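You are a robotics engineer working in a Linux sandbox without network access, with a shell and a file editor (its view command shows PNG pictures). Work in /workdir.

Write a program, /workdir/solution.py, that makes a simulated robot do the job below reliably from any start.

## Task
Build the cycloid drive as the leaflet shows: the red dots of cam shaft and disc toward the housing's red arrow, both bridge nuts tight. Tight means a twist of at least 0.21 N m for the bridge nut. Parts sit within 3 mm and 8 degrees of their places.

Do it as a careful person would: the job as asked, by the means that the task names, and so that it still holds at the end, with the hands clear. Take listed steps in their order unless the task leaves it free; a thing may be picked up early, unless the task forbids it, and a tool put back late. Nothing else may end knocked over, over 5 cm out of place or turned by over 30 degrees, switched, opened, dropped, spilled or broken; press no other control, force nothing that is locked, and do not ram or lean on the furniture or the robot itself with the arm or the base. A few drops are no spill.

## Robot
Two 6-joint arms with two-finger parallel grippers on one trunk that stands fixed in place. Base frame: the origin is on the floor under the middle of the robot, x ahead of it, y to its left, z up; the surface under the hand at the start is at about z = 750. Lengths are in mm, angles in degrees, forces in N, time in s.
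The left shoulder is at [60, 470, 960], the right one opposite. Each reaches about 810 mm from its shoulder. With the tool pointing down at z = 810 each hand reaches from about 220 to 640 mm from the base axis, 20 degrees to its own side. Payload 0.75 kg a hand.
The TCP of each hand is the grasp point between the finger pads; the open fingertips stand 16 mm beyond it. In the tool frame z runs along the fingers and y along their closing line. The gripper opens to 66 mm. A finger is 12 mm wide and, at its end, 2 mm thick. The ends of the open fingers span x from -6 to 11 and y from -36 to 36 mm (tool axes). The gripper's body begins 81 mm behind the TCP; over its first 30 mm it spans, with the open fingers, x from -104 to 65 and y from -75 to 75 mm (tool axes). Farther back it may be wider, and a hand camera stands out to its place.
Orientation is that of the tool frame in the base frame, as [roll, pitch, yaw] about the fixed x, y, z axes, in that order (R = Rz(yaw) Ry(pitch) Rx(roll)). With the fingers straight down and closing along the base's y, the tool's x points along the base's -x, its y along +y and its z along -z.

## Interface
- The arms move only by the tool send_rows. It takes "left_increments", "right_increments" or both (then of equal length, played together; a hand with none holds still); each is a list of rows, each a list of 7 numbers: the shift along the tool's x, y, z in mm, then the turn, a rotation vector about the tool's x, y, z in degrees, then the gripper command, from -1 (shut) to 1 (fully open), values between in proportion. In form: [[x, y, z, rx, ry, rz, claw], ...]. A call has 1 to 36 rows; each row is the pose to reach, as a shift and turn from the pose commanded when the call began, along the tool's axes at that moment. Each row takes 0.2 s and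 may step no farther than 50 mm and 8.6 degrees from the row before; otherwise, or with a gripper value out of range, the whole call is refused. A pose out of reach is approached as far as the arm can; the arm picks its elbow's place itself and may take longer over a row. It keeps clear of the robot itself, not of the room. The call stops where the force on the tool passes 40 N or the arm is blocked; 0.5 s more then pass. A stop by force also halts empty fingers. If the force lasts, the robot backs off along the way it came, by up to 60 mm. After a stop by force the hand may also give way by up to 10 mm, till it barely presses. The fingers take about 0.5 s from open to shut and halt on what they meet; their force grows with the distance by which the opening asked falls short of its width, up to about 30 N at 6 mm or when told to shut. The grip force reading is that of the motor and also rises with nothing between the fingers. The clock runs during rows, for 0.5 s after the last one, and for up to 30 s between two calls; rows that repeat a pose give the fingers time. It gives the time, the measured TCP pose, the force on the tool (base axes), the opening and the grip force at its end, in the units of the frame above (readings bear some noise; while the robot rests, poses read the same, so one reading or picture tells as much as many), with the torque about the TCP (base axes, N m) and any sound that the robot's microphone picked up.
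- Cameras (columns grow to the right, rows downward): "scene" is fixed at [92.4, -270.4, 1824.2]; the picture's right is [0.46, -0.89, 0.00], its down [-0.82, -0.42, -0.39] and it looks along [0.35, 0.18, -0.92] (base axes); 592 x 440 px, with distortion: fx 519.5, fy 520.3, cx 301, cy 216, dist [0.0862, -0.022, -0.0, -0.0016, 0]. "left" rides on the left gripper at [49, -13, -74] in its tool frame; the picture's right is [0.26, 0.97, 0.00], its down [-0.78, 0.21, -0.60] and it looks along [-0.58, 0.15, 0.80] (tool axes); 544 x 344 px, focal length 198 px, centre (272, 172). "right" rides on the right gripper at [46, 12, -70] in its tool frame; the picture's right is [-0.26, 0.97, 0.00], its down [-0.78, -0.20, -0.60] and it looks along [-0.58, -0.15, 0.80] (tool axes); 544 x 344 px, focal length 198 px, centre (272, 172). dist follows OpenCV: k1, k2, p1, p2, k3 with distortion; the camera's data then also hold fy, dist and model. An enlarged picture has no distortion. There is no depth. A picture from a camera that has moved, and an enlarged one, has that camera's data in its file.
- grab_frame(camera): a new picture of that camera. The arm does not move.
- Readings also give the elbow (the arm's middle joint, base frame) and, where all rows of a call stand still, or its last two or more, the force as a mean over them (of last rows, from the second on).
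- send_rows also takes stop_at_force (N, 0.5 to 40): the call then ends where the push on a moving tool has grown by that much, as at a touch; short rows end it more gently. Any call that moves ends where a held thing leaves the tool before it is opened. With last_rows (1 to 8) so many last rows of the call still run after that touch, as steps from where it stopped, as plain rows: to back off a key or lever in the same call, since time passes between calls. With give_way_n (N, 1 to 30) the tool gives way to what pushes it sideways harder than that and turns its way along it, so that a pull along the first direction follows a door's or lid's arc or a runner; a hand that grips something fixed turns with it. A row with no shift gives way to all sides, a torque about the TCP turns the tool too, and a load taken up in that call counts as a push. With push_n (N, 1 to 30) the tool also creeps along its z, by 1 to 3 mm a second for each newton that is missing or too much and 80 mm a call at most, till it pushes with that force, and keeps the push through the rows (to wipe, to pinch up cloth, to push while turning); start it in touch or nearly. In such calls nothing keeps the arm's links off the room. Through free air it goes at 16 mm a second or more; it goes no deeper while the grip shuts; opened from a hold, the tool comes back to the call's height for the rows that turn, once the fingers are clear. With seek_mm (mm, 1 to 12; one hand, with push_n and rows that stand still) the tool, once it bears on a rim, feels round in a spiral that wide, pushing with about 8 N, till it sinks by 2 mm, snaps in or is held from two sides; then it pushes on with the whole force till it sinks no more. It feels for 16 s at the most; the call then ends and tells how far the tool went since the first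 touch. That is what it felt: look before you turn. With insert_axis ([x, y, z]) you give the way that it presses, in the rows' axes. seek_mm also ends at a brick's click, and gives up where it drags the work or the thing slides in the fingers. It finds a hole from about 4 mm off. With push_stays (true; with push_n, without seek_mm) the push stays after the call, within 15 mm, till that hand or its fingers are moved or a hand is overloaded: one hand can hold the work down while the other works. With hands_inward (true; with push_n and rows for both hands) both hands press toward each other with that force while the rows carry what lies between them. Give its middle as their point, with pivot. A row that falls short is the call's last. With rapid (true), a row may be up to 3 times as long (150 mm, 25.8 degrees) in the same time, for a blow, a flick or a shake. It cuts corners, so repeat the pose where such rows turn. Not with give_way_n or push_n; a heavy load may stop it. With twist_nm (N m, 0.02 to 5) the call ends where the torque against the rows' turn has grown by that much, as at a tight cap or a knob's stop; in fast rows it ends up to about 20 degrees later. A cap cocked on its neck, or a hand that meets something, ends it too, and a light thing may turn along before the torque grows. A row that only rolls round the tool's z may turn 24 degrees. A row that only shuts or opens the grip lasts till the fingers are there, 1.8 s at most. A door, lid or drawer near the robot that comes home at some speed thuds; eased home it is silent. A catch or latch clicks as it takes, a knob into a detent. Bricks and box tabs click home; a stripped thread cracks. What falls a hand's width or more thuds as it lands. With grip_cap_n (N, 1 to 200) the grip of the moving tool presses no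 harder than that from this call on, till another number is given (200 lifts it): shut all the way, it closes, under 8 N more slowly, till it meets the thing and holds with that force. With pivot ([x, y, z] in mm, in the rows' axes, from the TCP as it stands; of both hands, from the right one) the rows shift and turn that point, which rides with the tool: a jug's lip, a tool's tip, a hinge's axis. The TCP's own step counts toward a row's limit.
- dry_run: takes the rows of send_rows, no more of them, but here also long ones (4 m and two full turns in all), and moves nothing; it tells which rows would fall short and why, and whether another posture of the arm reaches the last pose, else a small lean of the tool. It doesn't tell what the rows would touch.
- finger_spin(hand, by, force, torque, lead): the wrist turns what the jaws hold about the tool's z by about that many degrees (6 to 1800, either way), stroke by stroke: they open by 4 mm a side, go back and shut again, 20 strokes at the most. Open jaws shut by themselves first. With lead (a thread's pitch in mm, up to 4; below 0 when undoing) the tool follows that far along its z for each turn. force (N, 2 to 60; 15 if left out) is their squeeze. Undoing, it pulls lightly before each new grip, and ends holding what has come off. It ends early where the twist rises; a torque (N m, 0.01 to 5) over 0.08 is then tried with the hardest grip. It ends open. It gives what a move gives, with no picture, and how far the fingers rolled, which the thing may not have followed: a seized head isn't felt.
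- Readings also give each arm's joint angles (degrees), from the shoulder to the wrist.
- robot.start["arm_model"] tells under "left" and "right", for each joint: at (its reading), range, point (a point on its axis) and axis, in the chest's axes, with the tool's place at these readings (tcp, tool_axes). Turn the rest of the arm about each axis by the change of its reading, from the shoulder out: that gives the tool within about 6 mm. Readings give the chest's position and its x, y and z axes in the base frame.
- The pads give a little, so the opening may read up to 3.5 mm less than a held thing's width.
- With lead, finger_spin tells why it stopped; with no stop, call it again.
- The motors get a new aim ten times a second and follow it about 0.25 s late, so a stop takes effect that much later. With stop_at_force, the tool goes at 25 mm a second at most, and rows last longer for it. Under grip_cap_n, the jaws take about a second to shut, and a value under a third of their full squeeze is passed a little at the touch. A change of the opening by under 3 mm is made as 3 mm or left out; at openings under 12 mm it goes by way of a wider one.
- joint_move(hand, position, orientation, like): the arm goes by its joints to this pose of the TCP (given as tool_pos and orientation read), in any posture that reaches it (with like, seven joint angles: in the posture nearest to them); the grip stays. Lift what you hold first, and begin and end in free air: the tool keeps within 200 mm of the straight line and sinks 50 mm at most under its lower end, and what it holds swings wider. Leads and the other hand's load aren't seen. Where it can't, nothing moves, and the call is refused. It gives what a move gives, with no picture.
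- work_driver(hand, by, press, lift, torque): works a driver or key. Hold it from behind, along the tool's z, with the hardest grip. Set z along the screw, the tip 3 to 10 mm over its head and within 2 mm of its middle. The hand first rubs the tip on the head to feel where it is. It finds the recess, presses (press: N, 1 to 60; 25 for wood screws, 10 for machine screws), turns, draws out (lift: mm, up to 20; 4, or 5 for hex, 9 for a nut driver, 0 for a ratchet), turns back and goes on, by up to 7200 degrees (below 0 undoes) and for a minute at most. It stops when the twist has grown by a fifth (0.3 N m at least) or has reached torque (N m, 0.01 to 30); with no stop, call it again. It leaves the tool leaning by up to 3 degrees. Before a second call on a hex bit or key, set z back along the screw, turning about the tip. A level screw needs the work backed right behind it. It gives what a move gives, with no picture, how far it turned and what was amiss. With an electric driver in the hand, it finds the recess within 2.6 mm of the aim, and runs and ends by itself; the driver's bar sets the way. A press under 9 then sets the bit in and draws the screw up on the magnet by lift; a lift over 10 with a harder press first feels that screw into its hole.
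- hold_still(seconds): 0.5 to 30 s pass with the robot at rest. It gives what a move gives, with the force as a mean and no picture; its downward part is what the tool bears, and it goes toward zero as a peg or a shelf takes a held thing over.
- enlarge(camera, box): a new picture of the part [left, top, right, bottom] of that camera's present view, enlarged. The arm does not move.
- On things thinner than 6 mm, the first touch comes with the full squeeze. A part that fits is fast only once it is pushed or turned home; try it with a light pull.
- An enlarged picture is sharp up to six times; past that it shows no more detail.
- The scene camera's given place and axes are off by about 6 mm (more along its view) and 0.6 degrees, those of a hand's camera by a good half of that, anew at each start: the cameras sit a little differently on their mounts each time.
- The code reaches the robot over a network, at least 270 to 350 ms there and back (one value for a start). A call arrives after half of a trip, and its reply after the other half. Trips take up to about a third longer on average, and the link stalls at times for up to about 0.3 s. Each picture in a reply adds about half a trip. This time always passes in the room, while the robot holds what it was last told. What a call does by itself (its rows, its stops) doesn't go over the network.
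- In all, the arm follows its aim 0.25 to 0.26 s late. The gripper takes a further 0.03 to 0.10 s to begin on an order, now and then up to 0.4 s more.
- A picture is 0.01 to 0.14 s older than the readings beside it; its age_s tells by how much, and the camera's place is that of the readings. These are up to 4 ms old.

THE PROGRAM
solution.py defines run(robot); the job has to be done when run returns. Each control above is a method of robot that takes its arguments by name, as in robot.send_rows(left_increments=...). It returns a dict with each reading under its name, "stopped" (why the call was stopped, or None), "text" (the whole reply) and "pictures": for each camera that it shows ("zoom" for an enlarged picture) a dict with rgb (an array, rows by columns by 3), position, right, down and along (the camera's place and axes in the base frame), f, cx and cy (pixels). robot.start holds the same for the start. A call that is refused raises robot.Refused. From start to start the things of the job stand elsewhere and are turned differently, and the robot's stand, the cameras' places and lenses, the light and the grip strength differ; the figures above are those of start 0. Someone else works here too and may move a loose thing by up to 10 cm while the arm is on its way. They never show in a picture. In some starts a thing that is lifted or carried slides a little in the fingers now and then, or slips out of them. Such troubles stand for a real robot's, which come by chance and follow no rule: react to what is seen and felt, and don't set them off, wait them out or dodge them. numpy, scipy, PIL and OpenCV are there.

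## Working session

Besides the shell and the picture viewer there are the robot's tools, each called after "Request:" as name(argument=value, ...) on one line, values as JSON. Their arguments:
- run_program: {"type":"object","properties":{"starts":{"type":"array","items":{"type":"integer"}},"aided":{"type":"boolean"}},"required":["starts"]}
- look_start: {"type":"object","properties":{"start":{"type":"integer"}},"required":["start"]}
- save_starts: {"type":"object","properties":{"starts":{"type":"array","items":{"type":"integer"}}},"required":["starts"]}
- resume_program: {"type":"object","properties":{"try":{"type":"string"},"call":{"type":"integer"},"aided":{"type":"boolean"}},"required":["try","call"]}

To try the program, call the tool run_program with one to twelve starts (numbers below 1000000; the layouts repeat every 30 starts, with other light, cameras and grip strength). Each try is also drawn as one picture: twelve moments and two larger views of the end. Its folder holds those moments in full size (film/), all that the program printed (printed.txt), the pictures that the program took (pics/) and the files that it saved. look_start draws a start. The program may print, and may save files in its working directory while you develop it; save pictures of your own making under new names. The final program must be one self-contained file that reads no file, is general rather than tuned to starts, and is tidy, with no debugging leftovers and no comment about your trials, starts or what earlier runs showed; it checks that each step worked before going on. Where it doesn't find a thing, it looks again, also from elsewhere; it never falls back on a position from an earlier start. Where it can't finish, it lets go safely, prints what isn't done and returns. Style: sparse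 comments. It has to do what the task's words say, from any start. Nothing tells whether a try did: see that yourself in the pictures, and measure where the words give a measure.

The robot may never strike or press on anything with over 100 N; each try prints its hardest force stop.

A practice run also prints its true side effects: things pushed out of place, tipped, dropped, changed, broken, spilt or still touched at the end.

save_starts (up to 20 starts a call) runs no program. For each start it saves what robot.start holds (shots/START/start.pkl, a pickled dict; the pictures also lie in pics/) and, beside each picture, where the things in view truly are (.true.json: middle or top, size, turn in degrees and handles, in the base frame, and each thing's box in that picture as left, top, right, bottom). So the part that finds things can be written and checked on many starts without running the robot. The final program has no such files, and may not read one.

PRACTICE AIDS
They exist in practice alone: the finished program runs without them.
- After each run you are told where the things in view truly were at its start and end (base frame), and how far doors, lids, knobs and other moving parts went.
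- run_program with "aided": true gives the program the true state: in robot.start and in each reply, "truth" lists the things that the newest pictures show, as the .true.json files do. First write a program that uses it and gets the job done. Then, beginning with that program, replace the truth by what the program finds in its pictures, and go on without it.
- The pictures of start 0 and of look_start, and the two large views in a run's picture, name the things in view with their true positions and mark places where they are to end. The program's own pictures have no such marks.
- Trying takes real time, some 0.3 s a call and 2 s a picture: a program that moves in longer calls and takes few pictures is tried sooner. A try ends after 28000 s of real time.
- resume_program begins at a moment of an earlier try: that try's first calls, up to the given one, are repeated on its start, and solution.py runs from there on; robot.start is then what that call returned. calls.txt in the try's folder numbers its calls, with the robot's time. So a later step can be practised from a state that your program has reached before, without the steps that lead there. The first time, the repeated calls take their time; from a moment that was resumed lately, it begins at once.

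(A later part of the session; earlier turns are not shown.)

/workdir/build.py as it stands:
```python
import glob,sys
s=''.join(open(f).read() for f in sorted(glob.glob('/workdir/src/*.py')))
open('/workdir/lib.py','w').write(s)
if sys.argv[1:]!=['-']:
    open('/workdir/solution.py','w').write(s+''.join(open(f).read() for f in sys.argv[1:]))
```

```bash
cd /workdir; cp -r src src_bak11; python3 build.py; python3 lint.py; wc -l solution.py; grep -n "open(\|pickle\|print(\|truth\|trace" solution.py; grep -n "#" solution.py | head -40; sed -n 915,935p solution.py; grep -n "def pick" -A62 src/80_job.py
```

```text
unused top run
attr never read weights 925
attr never read bias 926
attr never read seen 927
undefined set()
long [] lines 2521
comments ['# ---------------------------------------------------------------- geometry', '# ---------------------------------------------------------------- parts', '# ---------------------------------------------------------------- the hand', '# ---------------------------------------------------------------- pictures', '# ---------------------------------------------------------------- fitting shapes to pictures', '# ---------------------------------------------------------------- the arms', '# A joint stops short of its aim by its play, which grows with the load, and droops under the load.', "# An arm's errors: the joints' offsets, their bending per N m, and a nudge of the camera's mount.", '# ---------------------------------------------------------------- learning where the arms truly are', '# ---------------------------------------------------------------- finding things', 'ON_SIDE = turn(-Y * np.pi / 2)  # mark up, as the cam shaft rolls to rest', '# ---------------------------------------------------------------- room to move',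 '# ---------------------------------------------------------------- what is on the table', '# ---------------------------------------------------------------- choosing grips', '# ---------------------------------------------------------------- handling parts', '# ---------------------------------------------------------------- the job']
2521 solution.py
2517:                print(f"Not done: {', '.join(name for name, _ in steps)}; {trouble}.")
2521:        print("The drive is built and both nuts are tight.")
21:# ---------------------------------------------------------------- geometry
202:# ---------------------------------------------------------------- parts
357:# ---------------------------------------------------------------- the hand
411:# ---------------------------------------------------------------- pictures
558:# ---------------------------------------------------------------- fitting shapes to pictures
610:# ---------------------------------------------------------------- the arms
617:# A joint stops short of its aim by its play, which grows with the load, and droops under the load.
624:# An arm's errors: the joints' offsets, their bending per N m, and a nudge of the camera's mount.
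910:# ---------------------------------------------------------------- learning where the arms truly are
998:# ---------------------------------------------------------------- finding things
1001:ON_SIDE = turn(-Y * np.pi / 2)  # mark up, as the cam shaft rolls to rest
1296:# ---------------------------------------------------------------- room to move
1420:# ---------------------------------------------------------------- what is on the table
1696:# ---------------------------------------------------------------- choosing grips
1917:# ---------------------------------------------------------------- handling parts
2295:# ---------------------------------------------------------------- the job


class Sighting:
    """What one view says about the pose of a fixed thing, or of the fingers, before the lens."""

    def __init__(self, fit, thing, slack):
        self.arm, self.joints, self.thing = fit.view.arm, fit.view.joints, thing
        firmness, pull = fit.softened(np.repeat(slack, 3))
        values, vectors = np.linalg.eigh(firmness)
        root = np.sqrt(np.maximum(values, 1e-6))
        self.weights = root[:, None] * vectors.T @ np.kron(np.eye(2), fit.view.pose[:3, :3])
        self.bias = vectors.T @ pull / root
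        self.seen = inverse(fit.view.pose) @ fit.pose


def adjust(sightings):
    """Sets the arms' errors and the places of the sighted things so that all sightings agree."""
    arms = list(dict.fromkeys(s.arm for s in sightings))
    things = list(dict.fromkeys(s.thing for s in sightings if s.thing))
    weights, bias, seen, joints = (np.array([getattr(s, name) for s in sightings])
                                   for name in ("weights", "bias", "seen", "joints"))
78:    def pick(self, thing, grip):
79-        arm, thing.pose, thing.width = grip.arm, grip.pose, grip.width
80-        pose = self.grip(arm, thing, grip.hold)
81-        self.bench.loose.remove(thing)
82-        self.misses = self.misses + 1 if pose is None else 0
83-        if pose is None:
84-            self.lost[thing.kind] = thing
85-            return
86-        held = inverse(arm.tool) @ pose
87-        pad = carry(held @ grip.hold, PAD)
88-        if thing.kind.rolls and abs(held[1, 2]) < 0.7:
89-            held = shift(pad) @ turn(np.cross(held[:3, 2], unit(held[:3, 2] * (1 - Y)))) @ shift(-pad) @ held
90-        arm.load = Thing(thing.kind, shift(-Y * pad) @ held)
91-        arm.load.width = grip.width
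92-        if thing.kind.rolls or lean(pose) < 5 * DEG and norm(grip.hold[:2, 3]) < 7:
93-            arm.load.origin = pose
94-        if thing.kind is BRIDGE and not self.bench.rails:
95-            self.bench.rails.append((Shape().slab(32, 60, -RAILS, 0), thing.pose))
96-
97-    def shove(self, thing):
98-        """Pushes a part that can't be gripped toward the open. Tells whether there was a way to."""
99-        bench = self.bench
100-        cost, arm, tools = best_shove(bench.terrain(thing), bench.arms, thing)
101-        if cost == np.inf or self.shoves > 7:
102-            return False
103-        self.misses, self.shoves = 0, self.shoves + 1
104-        bench.use(arm)
105-        arm.set_opening(0)
106-        travel(arm, bench.terrain(), raised(arm, tools[0], 35))
107-        self.lose(thing)
108-        self.descend(arm, tools[0], Z * TIP, (20, 8, 1))
109-        arm.go(arm.joints_for(tools[1:]), 3)
110-        self.release(arm, 0)
111-        return True
112-
113-    def feel(self, arm):
114-        """Makes sure that the fingers still hold their part."""
115-        if arm.opening < arm.load.width - 4.5:
116-            self.lost[arm.load.kind], arm.load = Thing(arm.load.kind, arm.tool @ arm.load.pose), None
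117-            raise Slipped
118-
119-    def inspect(self, arm, others=()):
120-        """Measures how the part lies in the fingers. Tells whether that is as thought, or None if it isn't seen."""
121-        self.feel(arm)
122-        load, was = arm.load, arm.load.pose
123-        box = box_around(load.middle, min(load.kind.span / 2, 45) + 2, -12, 12)
124-        view = arm.picture(carry(arm.tool, box)).seen_from(arm.mount)
125-        view.screens = [(finger_solids(load.width + 1), inverse(arm.mount))]
126-        fit = fit_held(load, view, [(shape, inverse(arm.tool) @ pose) for shape, pose in others])
127-        if fit and fit.score > (0.6 if others else 0.48):
128-            load.pose = fit.pose
129-            return norm(load.pose[:3, 3] - was[:3, 3]) < 4 and norm(load.pose[:3, 2] - was[:3, 2]) < 4 * DEG
130-
131-    def held_as_thought(self, arm):
132-        verdict = self.inspect(arm)
133-        if verdict is None:
134-            raise Slipped
135-        return verdict
136-
137-    def height(self, arm, target):
138-        """How far the held part is above the target."""
139-        self.feel(arm)
140-        return (arm.tool @ arm.load.pose)[2, 3] - target[2, 3]
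```

```bash
cd /workdir; sed -n 1,77p src/80_job.py; sed -n 141,380p src/80_job.py
```

```text
# ---------------------------------------------------------------- handling parts

RETRIES = np.r_[np.zeros((2, 3)), polar(1.0, np.arange(3) * 120 * DEG), polar(1.8, np.arange(5) * 144 * DEG)]
THREAD, PITCH, STROKE = 6.0, 1.0, -300 * DEG
SNUG_TWIST, TIGHT_TWIST, FIRM_TWIST = 0.12, 0.26, 0.32
FIRM_PUSH = 20.0


class Slipped(Exception):
    """The part is no longer held as it was."""


def sits(part, pose):
    return (pose is not None and norm((pose - part.pose)[:2, 3]) < 2.8 and (pose - part.pose)[2, 3] < 2.8
            and lean(pose) < (6 if part.kind.radius < 20 else 3.2) * DEG)


def tight(twists):
    """Whether these readings, which hold some friction of the wrist, show a nut to be tight."""
    first, second, third = sorted(twists + [0, 0, 0], reverse=True)[:3]
    return (first + second) / 2 > FIRM_TWIST or third > TIGHT_TWIST


class Hands:
    """The moves that pick up, put down, insert and turn parts."""

    def __init__(self, robot):
        self.bench = Bench(robot)
        self.lost, self.misses, self.shoves = {}, 0, 0
        self.tries, self.stopovers = 0, 0

    def lose(self, thing):
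        """Marks a loose thing as one that has to be looked for again."""
        self.bench.loose.remove(thing)
        self.lost[thing.kind] = thing

    def descend(self, arm, pose, point, rises):
        """Lowers a point of the tool to these heights above where the pose has it, and gives the last miss."""
        arm.go([raised(arm, pose, rises[0])], 12)
        return [arm.steer(shift(Z * rise) @ pose, point) for rise in rises[1:]][-1]

    def grip(self, arm, thing, hold, part=None):
        """Shuts the fingers on a loose thing, or on a fitted part, where a last look shows it. Gives its pose."""
        bench, kind, width, part = self.bench, thing.kind, thing.width, part or thing
        bench.use(arm)
        tool = thing.pose @ hold
        roomy = bench.terrain(part).headroom(tool, finger_points(width + ROOMY), 3) > 0.3
        arm.set_opening(width + (ROOMY if roomy else SNUG))
        over = thing.corners[:, 2].max() - carry(tool, finger_points(width))[:, 2].min()
        arm.failures.append(tool)
        travel(arm, bench.terrain(), raised(arm, tool, over + 20))
        seen = Thing(kind, thing.pose, np.array([4, 4, 1.5]), np.array([1.5, 1.5, 3]) * DEG)
        fit = sharpen(seen, arm.picture(box_around(thing.middle, kind.span / 2 + 9)), bench.bodies(part), 9)
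        if fit.score < min(0.45, kind.least - 0.04) or norm(seen.middle - thing.middle) > 9:
            return None
        for _ in range(3):
            miss = self.descend(arm, seen.pose @ hold, PAD, (max(over + 3, 14), 6, 1))
            if norm(miss) > 1.5:
                miss = arm.steer(seen.pose @ hold, PAD)
            if norm(miss) < 2.5:
                break
        if norm(miss) < 4.5:
            arm.open_to(0)
        if not width - 4.5 < arm.opening < width + 2.5:
            self.release(arm, width + (ROOMY if roomy else SNUG))
            return None
        arm.failures.pop()
        return seen.pose

    def release(self, arm, opening):
        arm.load = None
        with contextlib.suppress(Stopped):
            arm.open_to(opening)
            arm.go([raised(arm, arm.tool, 15), raised(arm, arm.tool, 42)], (8, 20))


    def set_down(self, arm, pose, blind=False):
        bench, load = self.bench, arm.load
        thing = Thing(load.kind, pose)
        settle(thing, bench.ground())
        arm.failures.append(thing.pose @ inverse(load.pose))
        travel(arm, bench.terrain(), raised(arm, arm.failures[-1], 25))
        if not blind and not self.held_as_thought(arm):
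            arm.failures.pop()
            return
        bench.bad_spots.append(thing.middle)
        self.descend(arm, thing.pose @ inverse(load.pose), load.pose[:3, 3], (12, 4, 0, -3))
        if self.height(arm, thing.pose) > 5 and not blind:
            raise Slipped
        bench.bad_spots.pop()
        self.stopovers += 1
        if self.stopovers < 4:
            arm.failures.pop()
        thing.pose = arm.tool @ load.pose
        settle(thing, bench.ground())
        bench.loose.append(thing)
        self.release(arm, load.width + 22)

    def tumble(self, arm):
        """Lowers the held part onto an edge, and draws the fingers out from under it."""
        bench, load = self.bench, arm.load
        thing = Thing(load.kind, arm.tool @ load.pose)
        pose = best_tumble(bench.terrain(), arm, bench.free_spots(thing))
        arm.failures.append(pose @ inverse(load.pose))
        travel(arm, bench.terrain(), raised(arm, arm.failures[-1], 25))
        self.descend(arm, arm.failures[-1], load.pose[:3, 3], (12, 4, 0, -1))
        self.lost[load.kind], arm.load = Thing(load.kind, pose), None
        arm.open_to(load.width + ROOMY)
        arm.go([raised(arm, arm.tool @ shift(-Z * back), 2) for back in (20, 45, 70)], 4)

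    def wiggle(self, arm, drift=(0, 0, 0)):
        """Circles the fingertips while they drift on, pressing a little more, or less where the push is firm."""
        angle = np.arange(1, 25) * np.pi / 4
        step = arm.correction(shift(drift) @ arm.tool, arm.load.pose[:3, 3])
        step[1] = np.clip((FIRM_PUSH - arm.push) / 15, -1, 0.24) * DEG
        size, circle = np.sin(angle / 6) * DEG, np.outer(np.minimum(angle / 6, 1), step)
        circle[:, 3:] += size[:, None] * np.c_[0.8 * np.cos(angle), 0.8 * np.sin(angle), 2 * np.sin(angle / 2)]
        arm.send(list(arm.aim + circle))

    def centre_bridge(self, arm, pose):
        """Lines the bridge up with the end of the shaft, which shows through its middle hole."""
        for _ in range(3):
            end, aim = Thing(SHAFT_END, pose, np.array([2, 2, 0.05]), 0.1 * DEG), arm.aim
            view = arm.picture(box_around(end.middle, 12))
            view.screens = []
            if sharpen(end, view, reach=3).score > 0.4:
                arm.line_up(end.pose @ inverse(arm.load.pose), arm.load.pose[:3, 3])
            if arm.aim is aim:
                return

    def enter(self, arm, target, gate):
        """Brings the held part through a gate above the target. Tells whether it went in."""
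        mouth, inside = shift(Z * gate) @ target @ inverse(arm.load.pose), gate - 2.5
        arm.go([raised(arm, mouth, 13)], 12)
        arm.line_up(mouth, arm.load.pose[:3, 3])
        if arm.load.kind is BRIDGE:
            self.centre_bridge(arm, mouth @ arm.load.pose)
        arm.sink(self.height(arm, target) - inside + 2)
        if self.height(arm, target) > inside:
            arm.sink(2.5)
        for _ in range(2):
            if self.height(arm, target) > inside:
                miss = (target - arm.tool @ arm.load.pose)[:3, 3] * (1 - Z) + arm.inward
                self.wiggle(arm, miss / max(1, norm(miss) / 3))
        return self.height(arm, target) < inside

    def press(self, arm, target):
        """Pushes the held part down to the target. Tells whether it got there."""
        tool, rises = target @ inverse(arm.load.pose), np.arange(self.height(arm, target), 0, -6)[1:]
        arm.go([raised(arm, tool, rise) for rise in [*rises, -3]], 3, onward=True)
        if self.height(arm, target) > 2.5:
            arm.steer(shift(Z * -3) @ tool, arm.load.pose[:3, 3])
        if self.height(arm, target) > 2.5:
            self.wiggle(arm)
        return self.height(arm, target) < 3

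    def level(self, arm, others, limit):
        self.inspect(arm, others)
        return lean(arm.tool @ arm.load.pose) < limit

    def push_home(self, arm, target, others):
        """Tells whether the held part, pressed down, is seen at the target, and hasn't just slid in the fingers."""
        for _ in range(2):
            if not (self.press(arm, target) and self.level(arm, others, 7 * DEG)):
                return False
            if self.height(arm, target) < 2.5:
                return True
        return False

    def mesh(self, arm, target, others):
        """Turns the flange on the shaft bit by bit, till its pins drop into the disc's holes."""
        for spin in sorted(np.arange(-44, 45, 4) * DEG, key=abs)[1:]:
            turned = target @ turn(Z * spin)
            joints = raised(arm, turned @ inverse(arm.load.pose), 11)
            if arm.leeway(joints) > -3 * DEG:
                arm.go([raised(arm, arm.tool, 8), joints], 10)
                if self.push_home(arm, turned, others):
                    return True
        return False

    def seat(self, arm, target, seat, housing):
        """Takes the held part through its gates and down to the target. Tells whether it is seen to be there."""
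        others = [(HOUSING.shape, housing)] + [part.body for part in self.bench.assembly(housing)]
        if not all(self.enter(arm, target, gate) for gate in seat.gates):
            return False
        if arm.load.kind is BRIDGE:
            arm.sink(max(0.0, self.height(arm, target) - seat.gates[0] + 7))
            if not self.level(arm, others, 2.8 * DEG):
                arm.go([raised(arm, target @ inverse(arm.load.pose), seat.gates[0] + 5)], 4)
                return False
        return self.push_home(arm, target, others) or arm.load.kind is FLANGE and self.mesh(arm, target, others)

    def start_thread(self, arm, target, turns):
        """Turns the held nut onto its stud, and tells whether it then withstands a light pull."""
        self.enter(arm, target, STUD - NUT_LEVEL + 0.6)
        if self.height(arm, target) < THREAD + 1.8:
            arm.follow(arm.course(shift(Z * (THREAD - 4)) @ target @ turns @ inverse(arm.load.pose)))
        before = self.height(arm, target)
        arm.go([raised(arm, arm.tool, 8)], 4)
        return self.height(arm, target) < min(before + 4, THREAD + 4.5)

    def insert(self, arm, pose, seat):
        """Takes the held part to this pose in the housing's frame. Gives the housing's pose if it got there."""
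        bench, load, kind = self.bench, arm.load, arm.load.kind
        if kind is NUT:
            grips = np.array([turn(Z * spin) for spin in SPINS]) @ inverse(load.pose)
            _, hold, turns = best_turn(bench.terrain(), Thing(NUT, bench.housing.pose @ pose), STROKE, [arm], grips)
            pose = pose @ hold @ load.pose
        arm.failures.append(bench.housing.pose @ pose @ inverse(load.pose))
        for attempt in range(5):
            was, past = bench.housing.pose, np.array([30, arm.aside, 0]) * (kind is BRIDGE and attempt % 2 == 0)
            tool = was @ pose @ inverse(load.pose) @ shift(past)
            over = CLUTTER + 14 - carry(tool, hull_points(arm))[:, 2].min()
            travel(arm, bench.terrain(), raised(arm, tool, max(over, seat.gates[0] + 25)))
            if not self.held_as_thought(arm):
                if not attempt:
                    arm.failures.pop()
                return None
            housing = bench.sight_housing(arm, 65 if kind.radius < 20 and kind is not NUT else 90)
            if norm((bench.housing.pose - was)[:3, 3]) > 12:
                return None
            if housing is None:
                continue
            target, self.tries = housing @ shift(RETRIES[self.tries % len(RETRIES)]) @ pose, self.tries + 1
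            if self.start_thread(arm, target, turns) if kind is NUT else self.seat(arm, target, seat, housing):
                arm.failures.pop()
                self.tries, self.stopovers = 0, 0
                return housing

    def locate(self, part, housing=None):
        """Where looks show a part that should be in its seat, in the housing's frame; None if they don't."""
        bench, kind, pose = self.bench, part.kind, None
        for bearing in (None, 0, 70, -70):
            arm = bench.busy
            if bearing is not None:
                bench.face(arm, carry(bench.housing.pose, part.middle), 170, bearing, 20)
            if bearing is not None or housing is None:
                housing = bench.sight_housing(arm, 75)
            if housing is None:
                continue
            others = [(HOUSING.shape, housing)] + [other.body for other in bench.assembly(housing, part)]
            view = arm.picture(box_around(carry(housing, part.middle), kind.span / 2 + 5))
            spins = np.outer((0, 12, -12, 24, -24, 36, -36) if kind is SHAFT else (0,), Z * DEG)
            doubt = np.array([1, 1, 2.5]), np.array([2, 2, 10]) * DEG
            guesses = [Thing(kind, housing @ part.pose @ turn(Z * yaw), *doubt)
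                       for yaw in np.arange(5 if kind is SHAFT and part is bench.fitted[-1] else 1) * 72 * DEG]
            score, seen = max(((sharpen(guess, view, others, 3, turns=spins).score, inverse(housing) @ guess.pose)
                               for guess in guesses), key=lambda item: item[0])
            if score > (0.45 if kind is SHAFT else 0.58) and (seen - part.pose)[2, 3] > -4.5:
                pose = seen
                if sits(part, pose):
                    part.pose = standing(part.pose[:3, 3], yaw_of(pose))
                    break
        return pose

    def measure(self, part):
        """Corrects a fitted part's turn by a look at it, and tells whether it is in its seat."""
        return sits(part, self.locate(part))

    def grip_to_turn(self, part, angle):
        """Grips a fitted part. Gives the arm, and the tool's poses for turning it toward that angle."""
        bench = self.bench
        for _ in range(4):
            thing = Thing(part.kind, bench.housing.pose @ part.pose)
            arms = sorted(bench.arms, key=lambda arm: arm is not bench.busy)
            arm, hold, turns = best_turn(bench.terrain(part), thing, angle, arms, np.concatenate(holds(part.kind)[:13]))
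            pose = self.grip(arm, thing, hold, part)
            if pose is not None:
                return arm, upright(pose, thing.pose[2, 3]) @ turns @ hold
            self.measure(part)
        raise Unfinished(f"the fitted {part.kind.name} can't be gripped")

    def twist(self, part, angle):
        """Turns a fitted part about its axis, as far toward that angle as one grip allows."""
        arm, tools = self.grip_to_turn(part, angle)
        motions = tools @ inverse(tools[0])
        arm.follow(arm.course(motions @ arm.tool)[1:])
        part.pose = part.pose @ turn(turn_of(motions[-1]))
        self.release(arm, part.kind.width + SNUG + 2)

    def stroke(self, arm, tools, twists):
        """Turns the held nut through these poses, in short steps once it bears. Tells whether it went all the way."""
        aims, count, bears = arm.course(shift(-1.2 * Z) @ tools)[1:], 1, False
        while len(aims) and not tight(twists) and arm.opening > NUT.width - 2.5:
            arm.follow(aims[:count])
            twists.append(arm.twist)
            bears |= arm.twist > SNUG_TWIST
            aims, count = aims[count:], 1 if bears and max(twists[-3:]) > SNUG_TWIST else 3
        if bears:
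            arm.unwind()
        return not len(aims)

    def grip_again(self, arm, tools):
        """Turns the open fingers back round the nut and shuts them. Tells whether they hold it."""
        arm.follow(arm.course(tools[::-1]))
        if norm(arm.tool[:3, 3] - tools[0, :3, 3]) > 2.5:
            self.descend(arm, tools[0], Z * TIP, (12, 6, 1))
        arm.open_to(0)
        return abs(arm.opening - NUT.width + 1) < 3

    def screw_down(self, nut):
        """Turns a started nut, stroke by stroke, and tells whether it got tight and is down on the bridge."""
        arm, turned, twists = None, 0.0, []
        while not tight(twists) and turned < 2 * THREAD:
            if arm is None:
                arm, tools = self.grip_to_turn(nut, STROKE)
            whole, sink = self.stroke(arm, tools, twists), (len(tools) - 1) * NOTCH / (2 * np.pi) * PITCH
            fall = shift(-Z * np.clip(nut.pose[2, 3] - PLATE - NUT_LEVEL, 0, THREAD if tight(twists) else sink))
            nut.pose, tools, turned = fall @ nut.pose, fall @ tools, turned + sink
            arm.open_to(NUT.width + 13)
            if tight(twists) or turned >= 2 * THREAD or not (whole and self.grip_again(arm, tools)):
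                arm = self.release(arm, NUT.width + 13)
        return tight(twists) and self.measure(nut)
```

```bash
cd /workdir; sed -n 380,587p src/80_job.py; cat src/90_run.py; sed -n 60,124p src/50_room.py
```

```text
# ---------------------------------------------------------------- the job

class Fitter(Hands):
    """The leaflet's steps. Each can be called again, and goes on from where the work stands."""

    plan = None

    def fitted(self, kind):
        return [part for part in self.bench.fitted if part.kind is kind]

    def fetch(self, kind, seats):
        """Picks up the part of this kind that is easiest to bring to a seat."""
        bench = self.bench
        if not any(thing.kind is kind for thing in bench.loose):
            bench.search(kind)
        things, ground = [thing for thing in bench.loose if thing.kind is kind], bench.ground()
        things = [thing for thing in things if ground.height(thing.middle) > TABLE + MAT_HEIGHT + 1] or things
        for detours in (False, True):
            self.plan = Plan(bench, min(things, key=lambda thing: abs(thing.pose[2, 2])), seats, detours)
            cost, thing = min(((self.plan.best_grip(thing).cost, thing) for thing in things), key=lambda item: item[0])
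            if cost < 7:
                break
        if kind is not PIN or cost == np.inf or lies(thing.pose):
            if not bench.study(thing):
                self.lose(thing)
                return
            self.plan = Plan(bench, thing, seats, True)
        grip = self.choose_grip(thing)
        if (grip is None or self.misses > 3) and self.shove(thing):
            return
        if grip is not None:
            self.pick(thing, grip)
        elif self.misses > 5:
            raise Unfinished(f"no grip suits the {kind.name}")
        else:
            self.misses += 1
            self.lose(thing)

    def choose_grip(self, thing):
        for _ in range(40):
            grip = self.plan.any_grip(thing)
            if grip.cost == np.inf:
                return None
            self.bench.use(grip.arm)
            grip.arm.set_opening(grip.width + ROOMY)
            if grip.arm.may_reach(grip.pose @ grip.hold):
                return grip
            grip.arm.barred.append(grip.pose @ grip.hold)

    def replan(self, arm, seats):
        thing = copy.copy(arm.load)
        thing.pose = arm.tool @ thing.pose
        return Plan(self.bench, thing, seats, True)

    def deliver(self, arm, seats):
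        """Takes the held part to a seat, or to a spot where it can be gripped better."""
        self.feel(arm)
        bench, kind, held = self.bench, arm.load.kind, (arm, inverse(arm.load.pose), arm.load.width)
        plan, self.plan = self.plan, None
        if plan is None or plan.best_stop(*held)[0] > 9:
            plan = self.replan(arm, seats)
        cost, pose, seat = plan.best_stop(*held)
        if cost == np.inf:
            self.put_aside(arm)
            return
        if seat is None:
            self.set_down(arm, pose)
            return
        housing = self.insert(arm, inverse(plan.housing) @ pose, seat)
        if housing is None:
            return
        thing = Thing(kind, arm.tool @ arm.load.pose)
        self.release(arm, arm.load.width + SNUG + 2)
        fitted, pose = self.confirm(thing, seat, housing if kind is PIN else None)
        if pose is None:
            self.lost[kind] = thing
        elif not fitted:
            bench.loose.append(Thing(kind, bench.housing.pose @ pose))

    def confirm(self, thing, seat, housing=None):
        """Looks for a part in a seat, and counts it as fitted if it is home. Gives that, and the pose seen."""
        part = Thing(thing.kind, standing(seat.pose[:3, 3] + Z * (THREAD - 0.5) * (thing.kind is NUT),
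                                          yaw_of(inverse(self.bench.housing.pose) @ thing.pose)))
        self.bench.fitted.append(part)
        pose = self.locate(part, housing)
        if not sits(part, pose):
            self.bench.fitted.remove(part)
        return sits(part, pose), pose

    def recover(self, thing, seats):
        """Looks for a lost part where it last was: in a seat there, and then all around."""
        bench, fitted, pose = self.bench, False, None
        for seat in seats:
            if norm((carry(bench.housing.pose, seat.pose[:3, 3]) - thing.middle)[:2]) < 12:
                fitted, pose = self.confirm(thing, seat)
        if not fitted:
            count = len(bench.loose)
            bench.search_near(thing.kind, thing.middle)
            if pose is not None and len(bench.loose) == count:
                bench.loose.append(Thing(thing.kind, bench.housing.pose @ pose))

    def install(self, kind, seats):
        """Brings a part of this kind to each of the seats."""
        bench, doubts = self.bench, 0
        for _ in range(32 + 8 * len(seats)):
            free = [seat for seat in seats
                    if all(norm(part.pose[:2, 3] - seat.pose[:2, 3]) > 5 for part in self.fitted(kind))]
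            if not free:
                return
            try:
                if kind in self.lost:
                    self.recover(self.lost.pop(kind), free)
                elif not bench.busy.load:
                    self.fetch(kind, free)
                elif doubts > 2:
                    self.put_aside(bench.busy)
                else:
                    self.deliver(bench.busy, free)
            except (Stopped, Slipped):
                doubts += 1
            doubts *= bool(bench.busy.load)
        raise Unfinished(f"the {kind.name} could not be fitted")

    def put_aside(self, arm):
        self.feel(arm)
        plan = self.replan(arm, [])
        for drop in (2, 6, 12):
            cost, pose, _ = plan.best_stop(arm, inverse(arm.load.pose), arm.load.width, drop)
            if cost < np.inf:
                self.set_down(arm, pose, blind=True)
                return
        self.tumble(arm)

    def take_off(self, part):
        arm, _ = self.grip_to_turn(part, NOTCH)
        self.bench.fitted.remove(part)
        arm.load = Thing(part.kind, inverse(arm.tool) @ self.bench.housing.pose @ part.pose)
        self.put_aside(arm)

    def cam_error(self):
        shaft, = self.fitted(SHAFT)
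        if not self.measure(shaft):
            raise Unfinished("the cam shaft is not in its place")
        housing = self.bench.housing.pose
        fit = fit_bar(self.bench.busy.picture(box_around(carry(housing @ shaft.pose, BAR[0]), 7)), housing @ shaft.pose)
        if fit and fit.score > 0.6 and fit.share > 0.9:
            shaft.pose = standing(shaft.pose[:3, 3], yaw_of(inverse(housing) @ fit.pose))
        return yaw_of(shaft.pose)

    def point_cam(self, tolerance):
        for attempt in range(8):
            error = self.cam_error()
            if abs(error) < tolerance + attempt * 0.4 * DEG:
                return
            self.twist(*self.fitted(SHAFT), -error)
        raise Unfinished("the cam's dot does not point to the arrow")

    def fit_pins(self):
        self.install(PIN, [Seat(hole - 8 * Z, 0, (8,)) for hole in RING])

    def fit_shaft(self):
        self.install(SHAFT, [Seat(-CAM_FOOT * Z, 0, (CAM_FOOT,))])
        self.point_cam(5 * DEG)

    def fit_bush(self):
        self.install(BUSH, [Seat(ECCENTRIC * X, 0, (SHAFT_TOP - CAM_FOOT, CAM_TOP - CAM_FOOT))])
        self.point_cam(5 * DEG)

    def fit_disc(self):
        self.install(DISC, [Seat(ECCENTRIC * X, 0, (19.2,))])

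    def fit_flange(self):
        for attempt in range(4):
            for flange in self.fitted(FLANGE):
                self.take_off(flange)
            self.point_cam(2.5 * DEG)
            self.install(FLANGE, [Seat(2.7 * Z, 0, (SHAFT_TOP - CAM_FOOT - 20,))])
            if abs(self.cam_error()) < (5.5 + attempt / 2) * DEG:
                return
        raise Unfinished("the cam turns away from the arrow under the flange")

    def fit_bridge(self):
        self.install(BRIDGE, [Seat(BRIDGE_LEVEL * Z, 0, (STUD - BRIDGE_LEVEL,))])

    def tighten(self, nut):
        for _ in range(4):
            with contextlib.suppress(Stopped):
                if self.screw_down(nut):
                    return
        raise Unfinished("a bridge nut does not get tight")

    def fit_nuts(self):
        self.install(NUT, [Seat(post + NUT_LEVEL * Z, 0, (STUD - NUT_LEVEL,)) for post in POSTS])
        first, second = self.fitted(NUT)
        for nut in (second, first, second):
            self.tighten(nut)

    def withdraw(self):
        """Puts down what a hand still holds, and clears the work."""
        bench = self.bench
        arm = bench.busy or bench.arms[0]
        for _ in range(3):
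            with contextlib.suppress(Unfinished, Stopped, Slipped, arm.robot.Refused):
                if arm.load:
                    self.put_aside(arm)
        with contextlib.suppress(Stopped, arm.robot.Refused):
            travel(arm, bench.terrain(), bench.rest_joints(arm))


def run(robot):
    fitter = Fitter(robot)
    steps = [("finding the parts", fitter.bench.survey), ("the ring pins", fitter.fit_pins),
             ("the cam shaft", fitter.fit_shaft), ("the bush", fitter.fit_bush), ("the disc", fitter.fit_disc),
             ("the flange", fitter.fit_flange), ("the bridge", fitter.fit_bridge), ("the nuts", fitter.fit_nuts)]
    stops = 0
    while steps:
        try:
            steps[0][1]()
            steps, stops = steps[1:], 0
        except Exception as trouble:
            stops += 1
            if stops > 4 or isinstance(trouble, Unfinished):
                print(f"Not done: {', '.join(name for name, _ in steps)}; {trouble}.")
                break
    fitter.withdraw()
    if not steps:
        print("The drive is built and both nuts are tight.")
        """For each pose, how far the lowest of these points stays above what is beneath it."""
        placed = np.swapaxes(poses[..., :3, :3] @ points.T, -1, -2) + poses[..., None, :3, 3]
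        return (placed[..., 2] - np.maximum(self.height(placed, margin), floor)).min(-1)


def hull_points(arm):
    points = [finger_points(max(arm.opening, (arm.claw + 1) * FULL_OPENING / 2))[::2], BODY_POINTS]
    if arm.load:
        corners = arm.load.corners
        points += [corners[::len(corners) // 80 + 1], carry(arm.load.pose, arm.load.shape.points[::4])]
    return np.concatenate(points)


def raised(arm, pose, rise):
    """The joints for the pose that much higher, drawn in where it would be out of reach."""
    pose = shift(Z * rise) @ pose
    inward = unit((arm.linkage.shoulder - pose[:3, 3]) * [1, 1, 0])
    for pull in range(0, 100, 2):
        joints = arm.joints_for(shift(inward * pull) @ pose)
        if joints[2] >= LOWEST[2] - 5 * DEG and joints[1] <= HIGHEST[1] + DEG:
            break
    return np.clip(joints, LOWEST - 5 * DEG, HIGHEST + 3 * DEG)


def travel(arm, terrain, goal):
    """Goes straight up, across above anything that may stand on the table, and down to the goal's joints."""
    points, ends = hull_points(arm), (arm.tool, arm.pose_at(goal))
    lows = np.array([carry(pose, points)[:, 2].min() for pose in ends])
    options = []
    for level in CLUTTER + np.array([25, 40, 55, 75, 100, 130, 165, 200]):
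        rises = np.maximum(level - lows, 0)
        first, last = (raised(arm, pose, rise) for pose, rise in zip(ends, rises))
        poses = arm.pose_at(first + np.linspace(0, 1, 40)[:, None] * (last - first))
        options.append((min(terrain.headroom(poses, points, 15, CLUTTER).min(), 18), -level, *rises))
        if options[-1][0] == 18:
            break
    up, down = max(options)[2:]
    legs = [(raised(arm, ends[0], rise), pace) for rise, pace in ((15, 8), (45, 20), (up, 35)) if 1 < rise <= up]
    legs += [(raised(arm, ends[1], rise), pace) for rise, pace in ((down, 45), (30, 30)) if 1 < rise <= down]
    arm.go(*zip(*legs, (goal, 20 if down > 1 else 45)))


def viewpoint(arm, terrain, point, distance, way):
    """Joints from which the camera sees the point from about that far, and about along way."""
    swing = heading(point - arm.linkage.shoulder)
    yaw, tilt, reach = (v.ravel() for v in np.meshgrid(
        swing + np.arange(-165, 166, 15) * DEG, np.arange(-30, 51, 10) * DEG, (1, 1.2, 1.5, 2)))
    lens = arm.mount[:3, 3]
    ray = unit(np.array([30 if way[2] < -0.55 else -70, arm.aside, TIP]) - lens)
    axes = pointing_down(yaw, tilt)
    poses = compose(axes, point - axes @ lens - (axes @ ray) * (distance * reach)[:, None])
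    joints = arm.joints_for(poses)
    cost = (np.arccos(np.clip(axes @ ray @ way, -1, 1)) / (10 * DEG) + 4 * (reach - 1)
            + np.abs(joints - arm.joints).max(1) / (90 * DEG) + np.abs(joints[:, 3]) / (60 * DEG))
    cost += 1e3 * (arm.leeway(joints) < 0) + 1e3 * (terrain.headroom(poses, hull_points(arm), 15, CLUTTER) < 18)
    return joints[cost.argmin()] if cost.min() < 1e3 else None


def slanted(bearing, angle):
    """The way of a look toward bearing, by angle off straight down."""
    return polar(np.sin(angle), bearing, -np.cos(angle))


def box_around(point, reach, low=0.0, high=0.0):
    return point + lattice((-reach, reach), (-reach, reach), (low, high))
```

```bash
cd /workdir; cp solution.py final_c.py; ls runs | sed 's/.*start//' | sort -n | uniq | tr '\n' ' '
```

```text
0 1 2 3 4 5 6 7 8 9 10 11 18 19 20 21 22 23 24 25 30 31 32 33 34 35 36 37 38 39 40 42 43 44 45 46 47 49 57 58 61 68 69 71 78 80 82 83 84 85 86 89 90 92 93 94 95 96 97 100 102 103 104 105 106 107 109 111 117 118 120 123 126 127 134 136 137 140 141 142 143 144 145 146 147 148 149 150 151 152 153 154 155 156 157 158 159 160 161 162 163 164 165 166 167 168 169 170 171 178 182 183 192 
```

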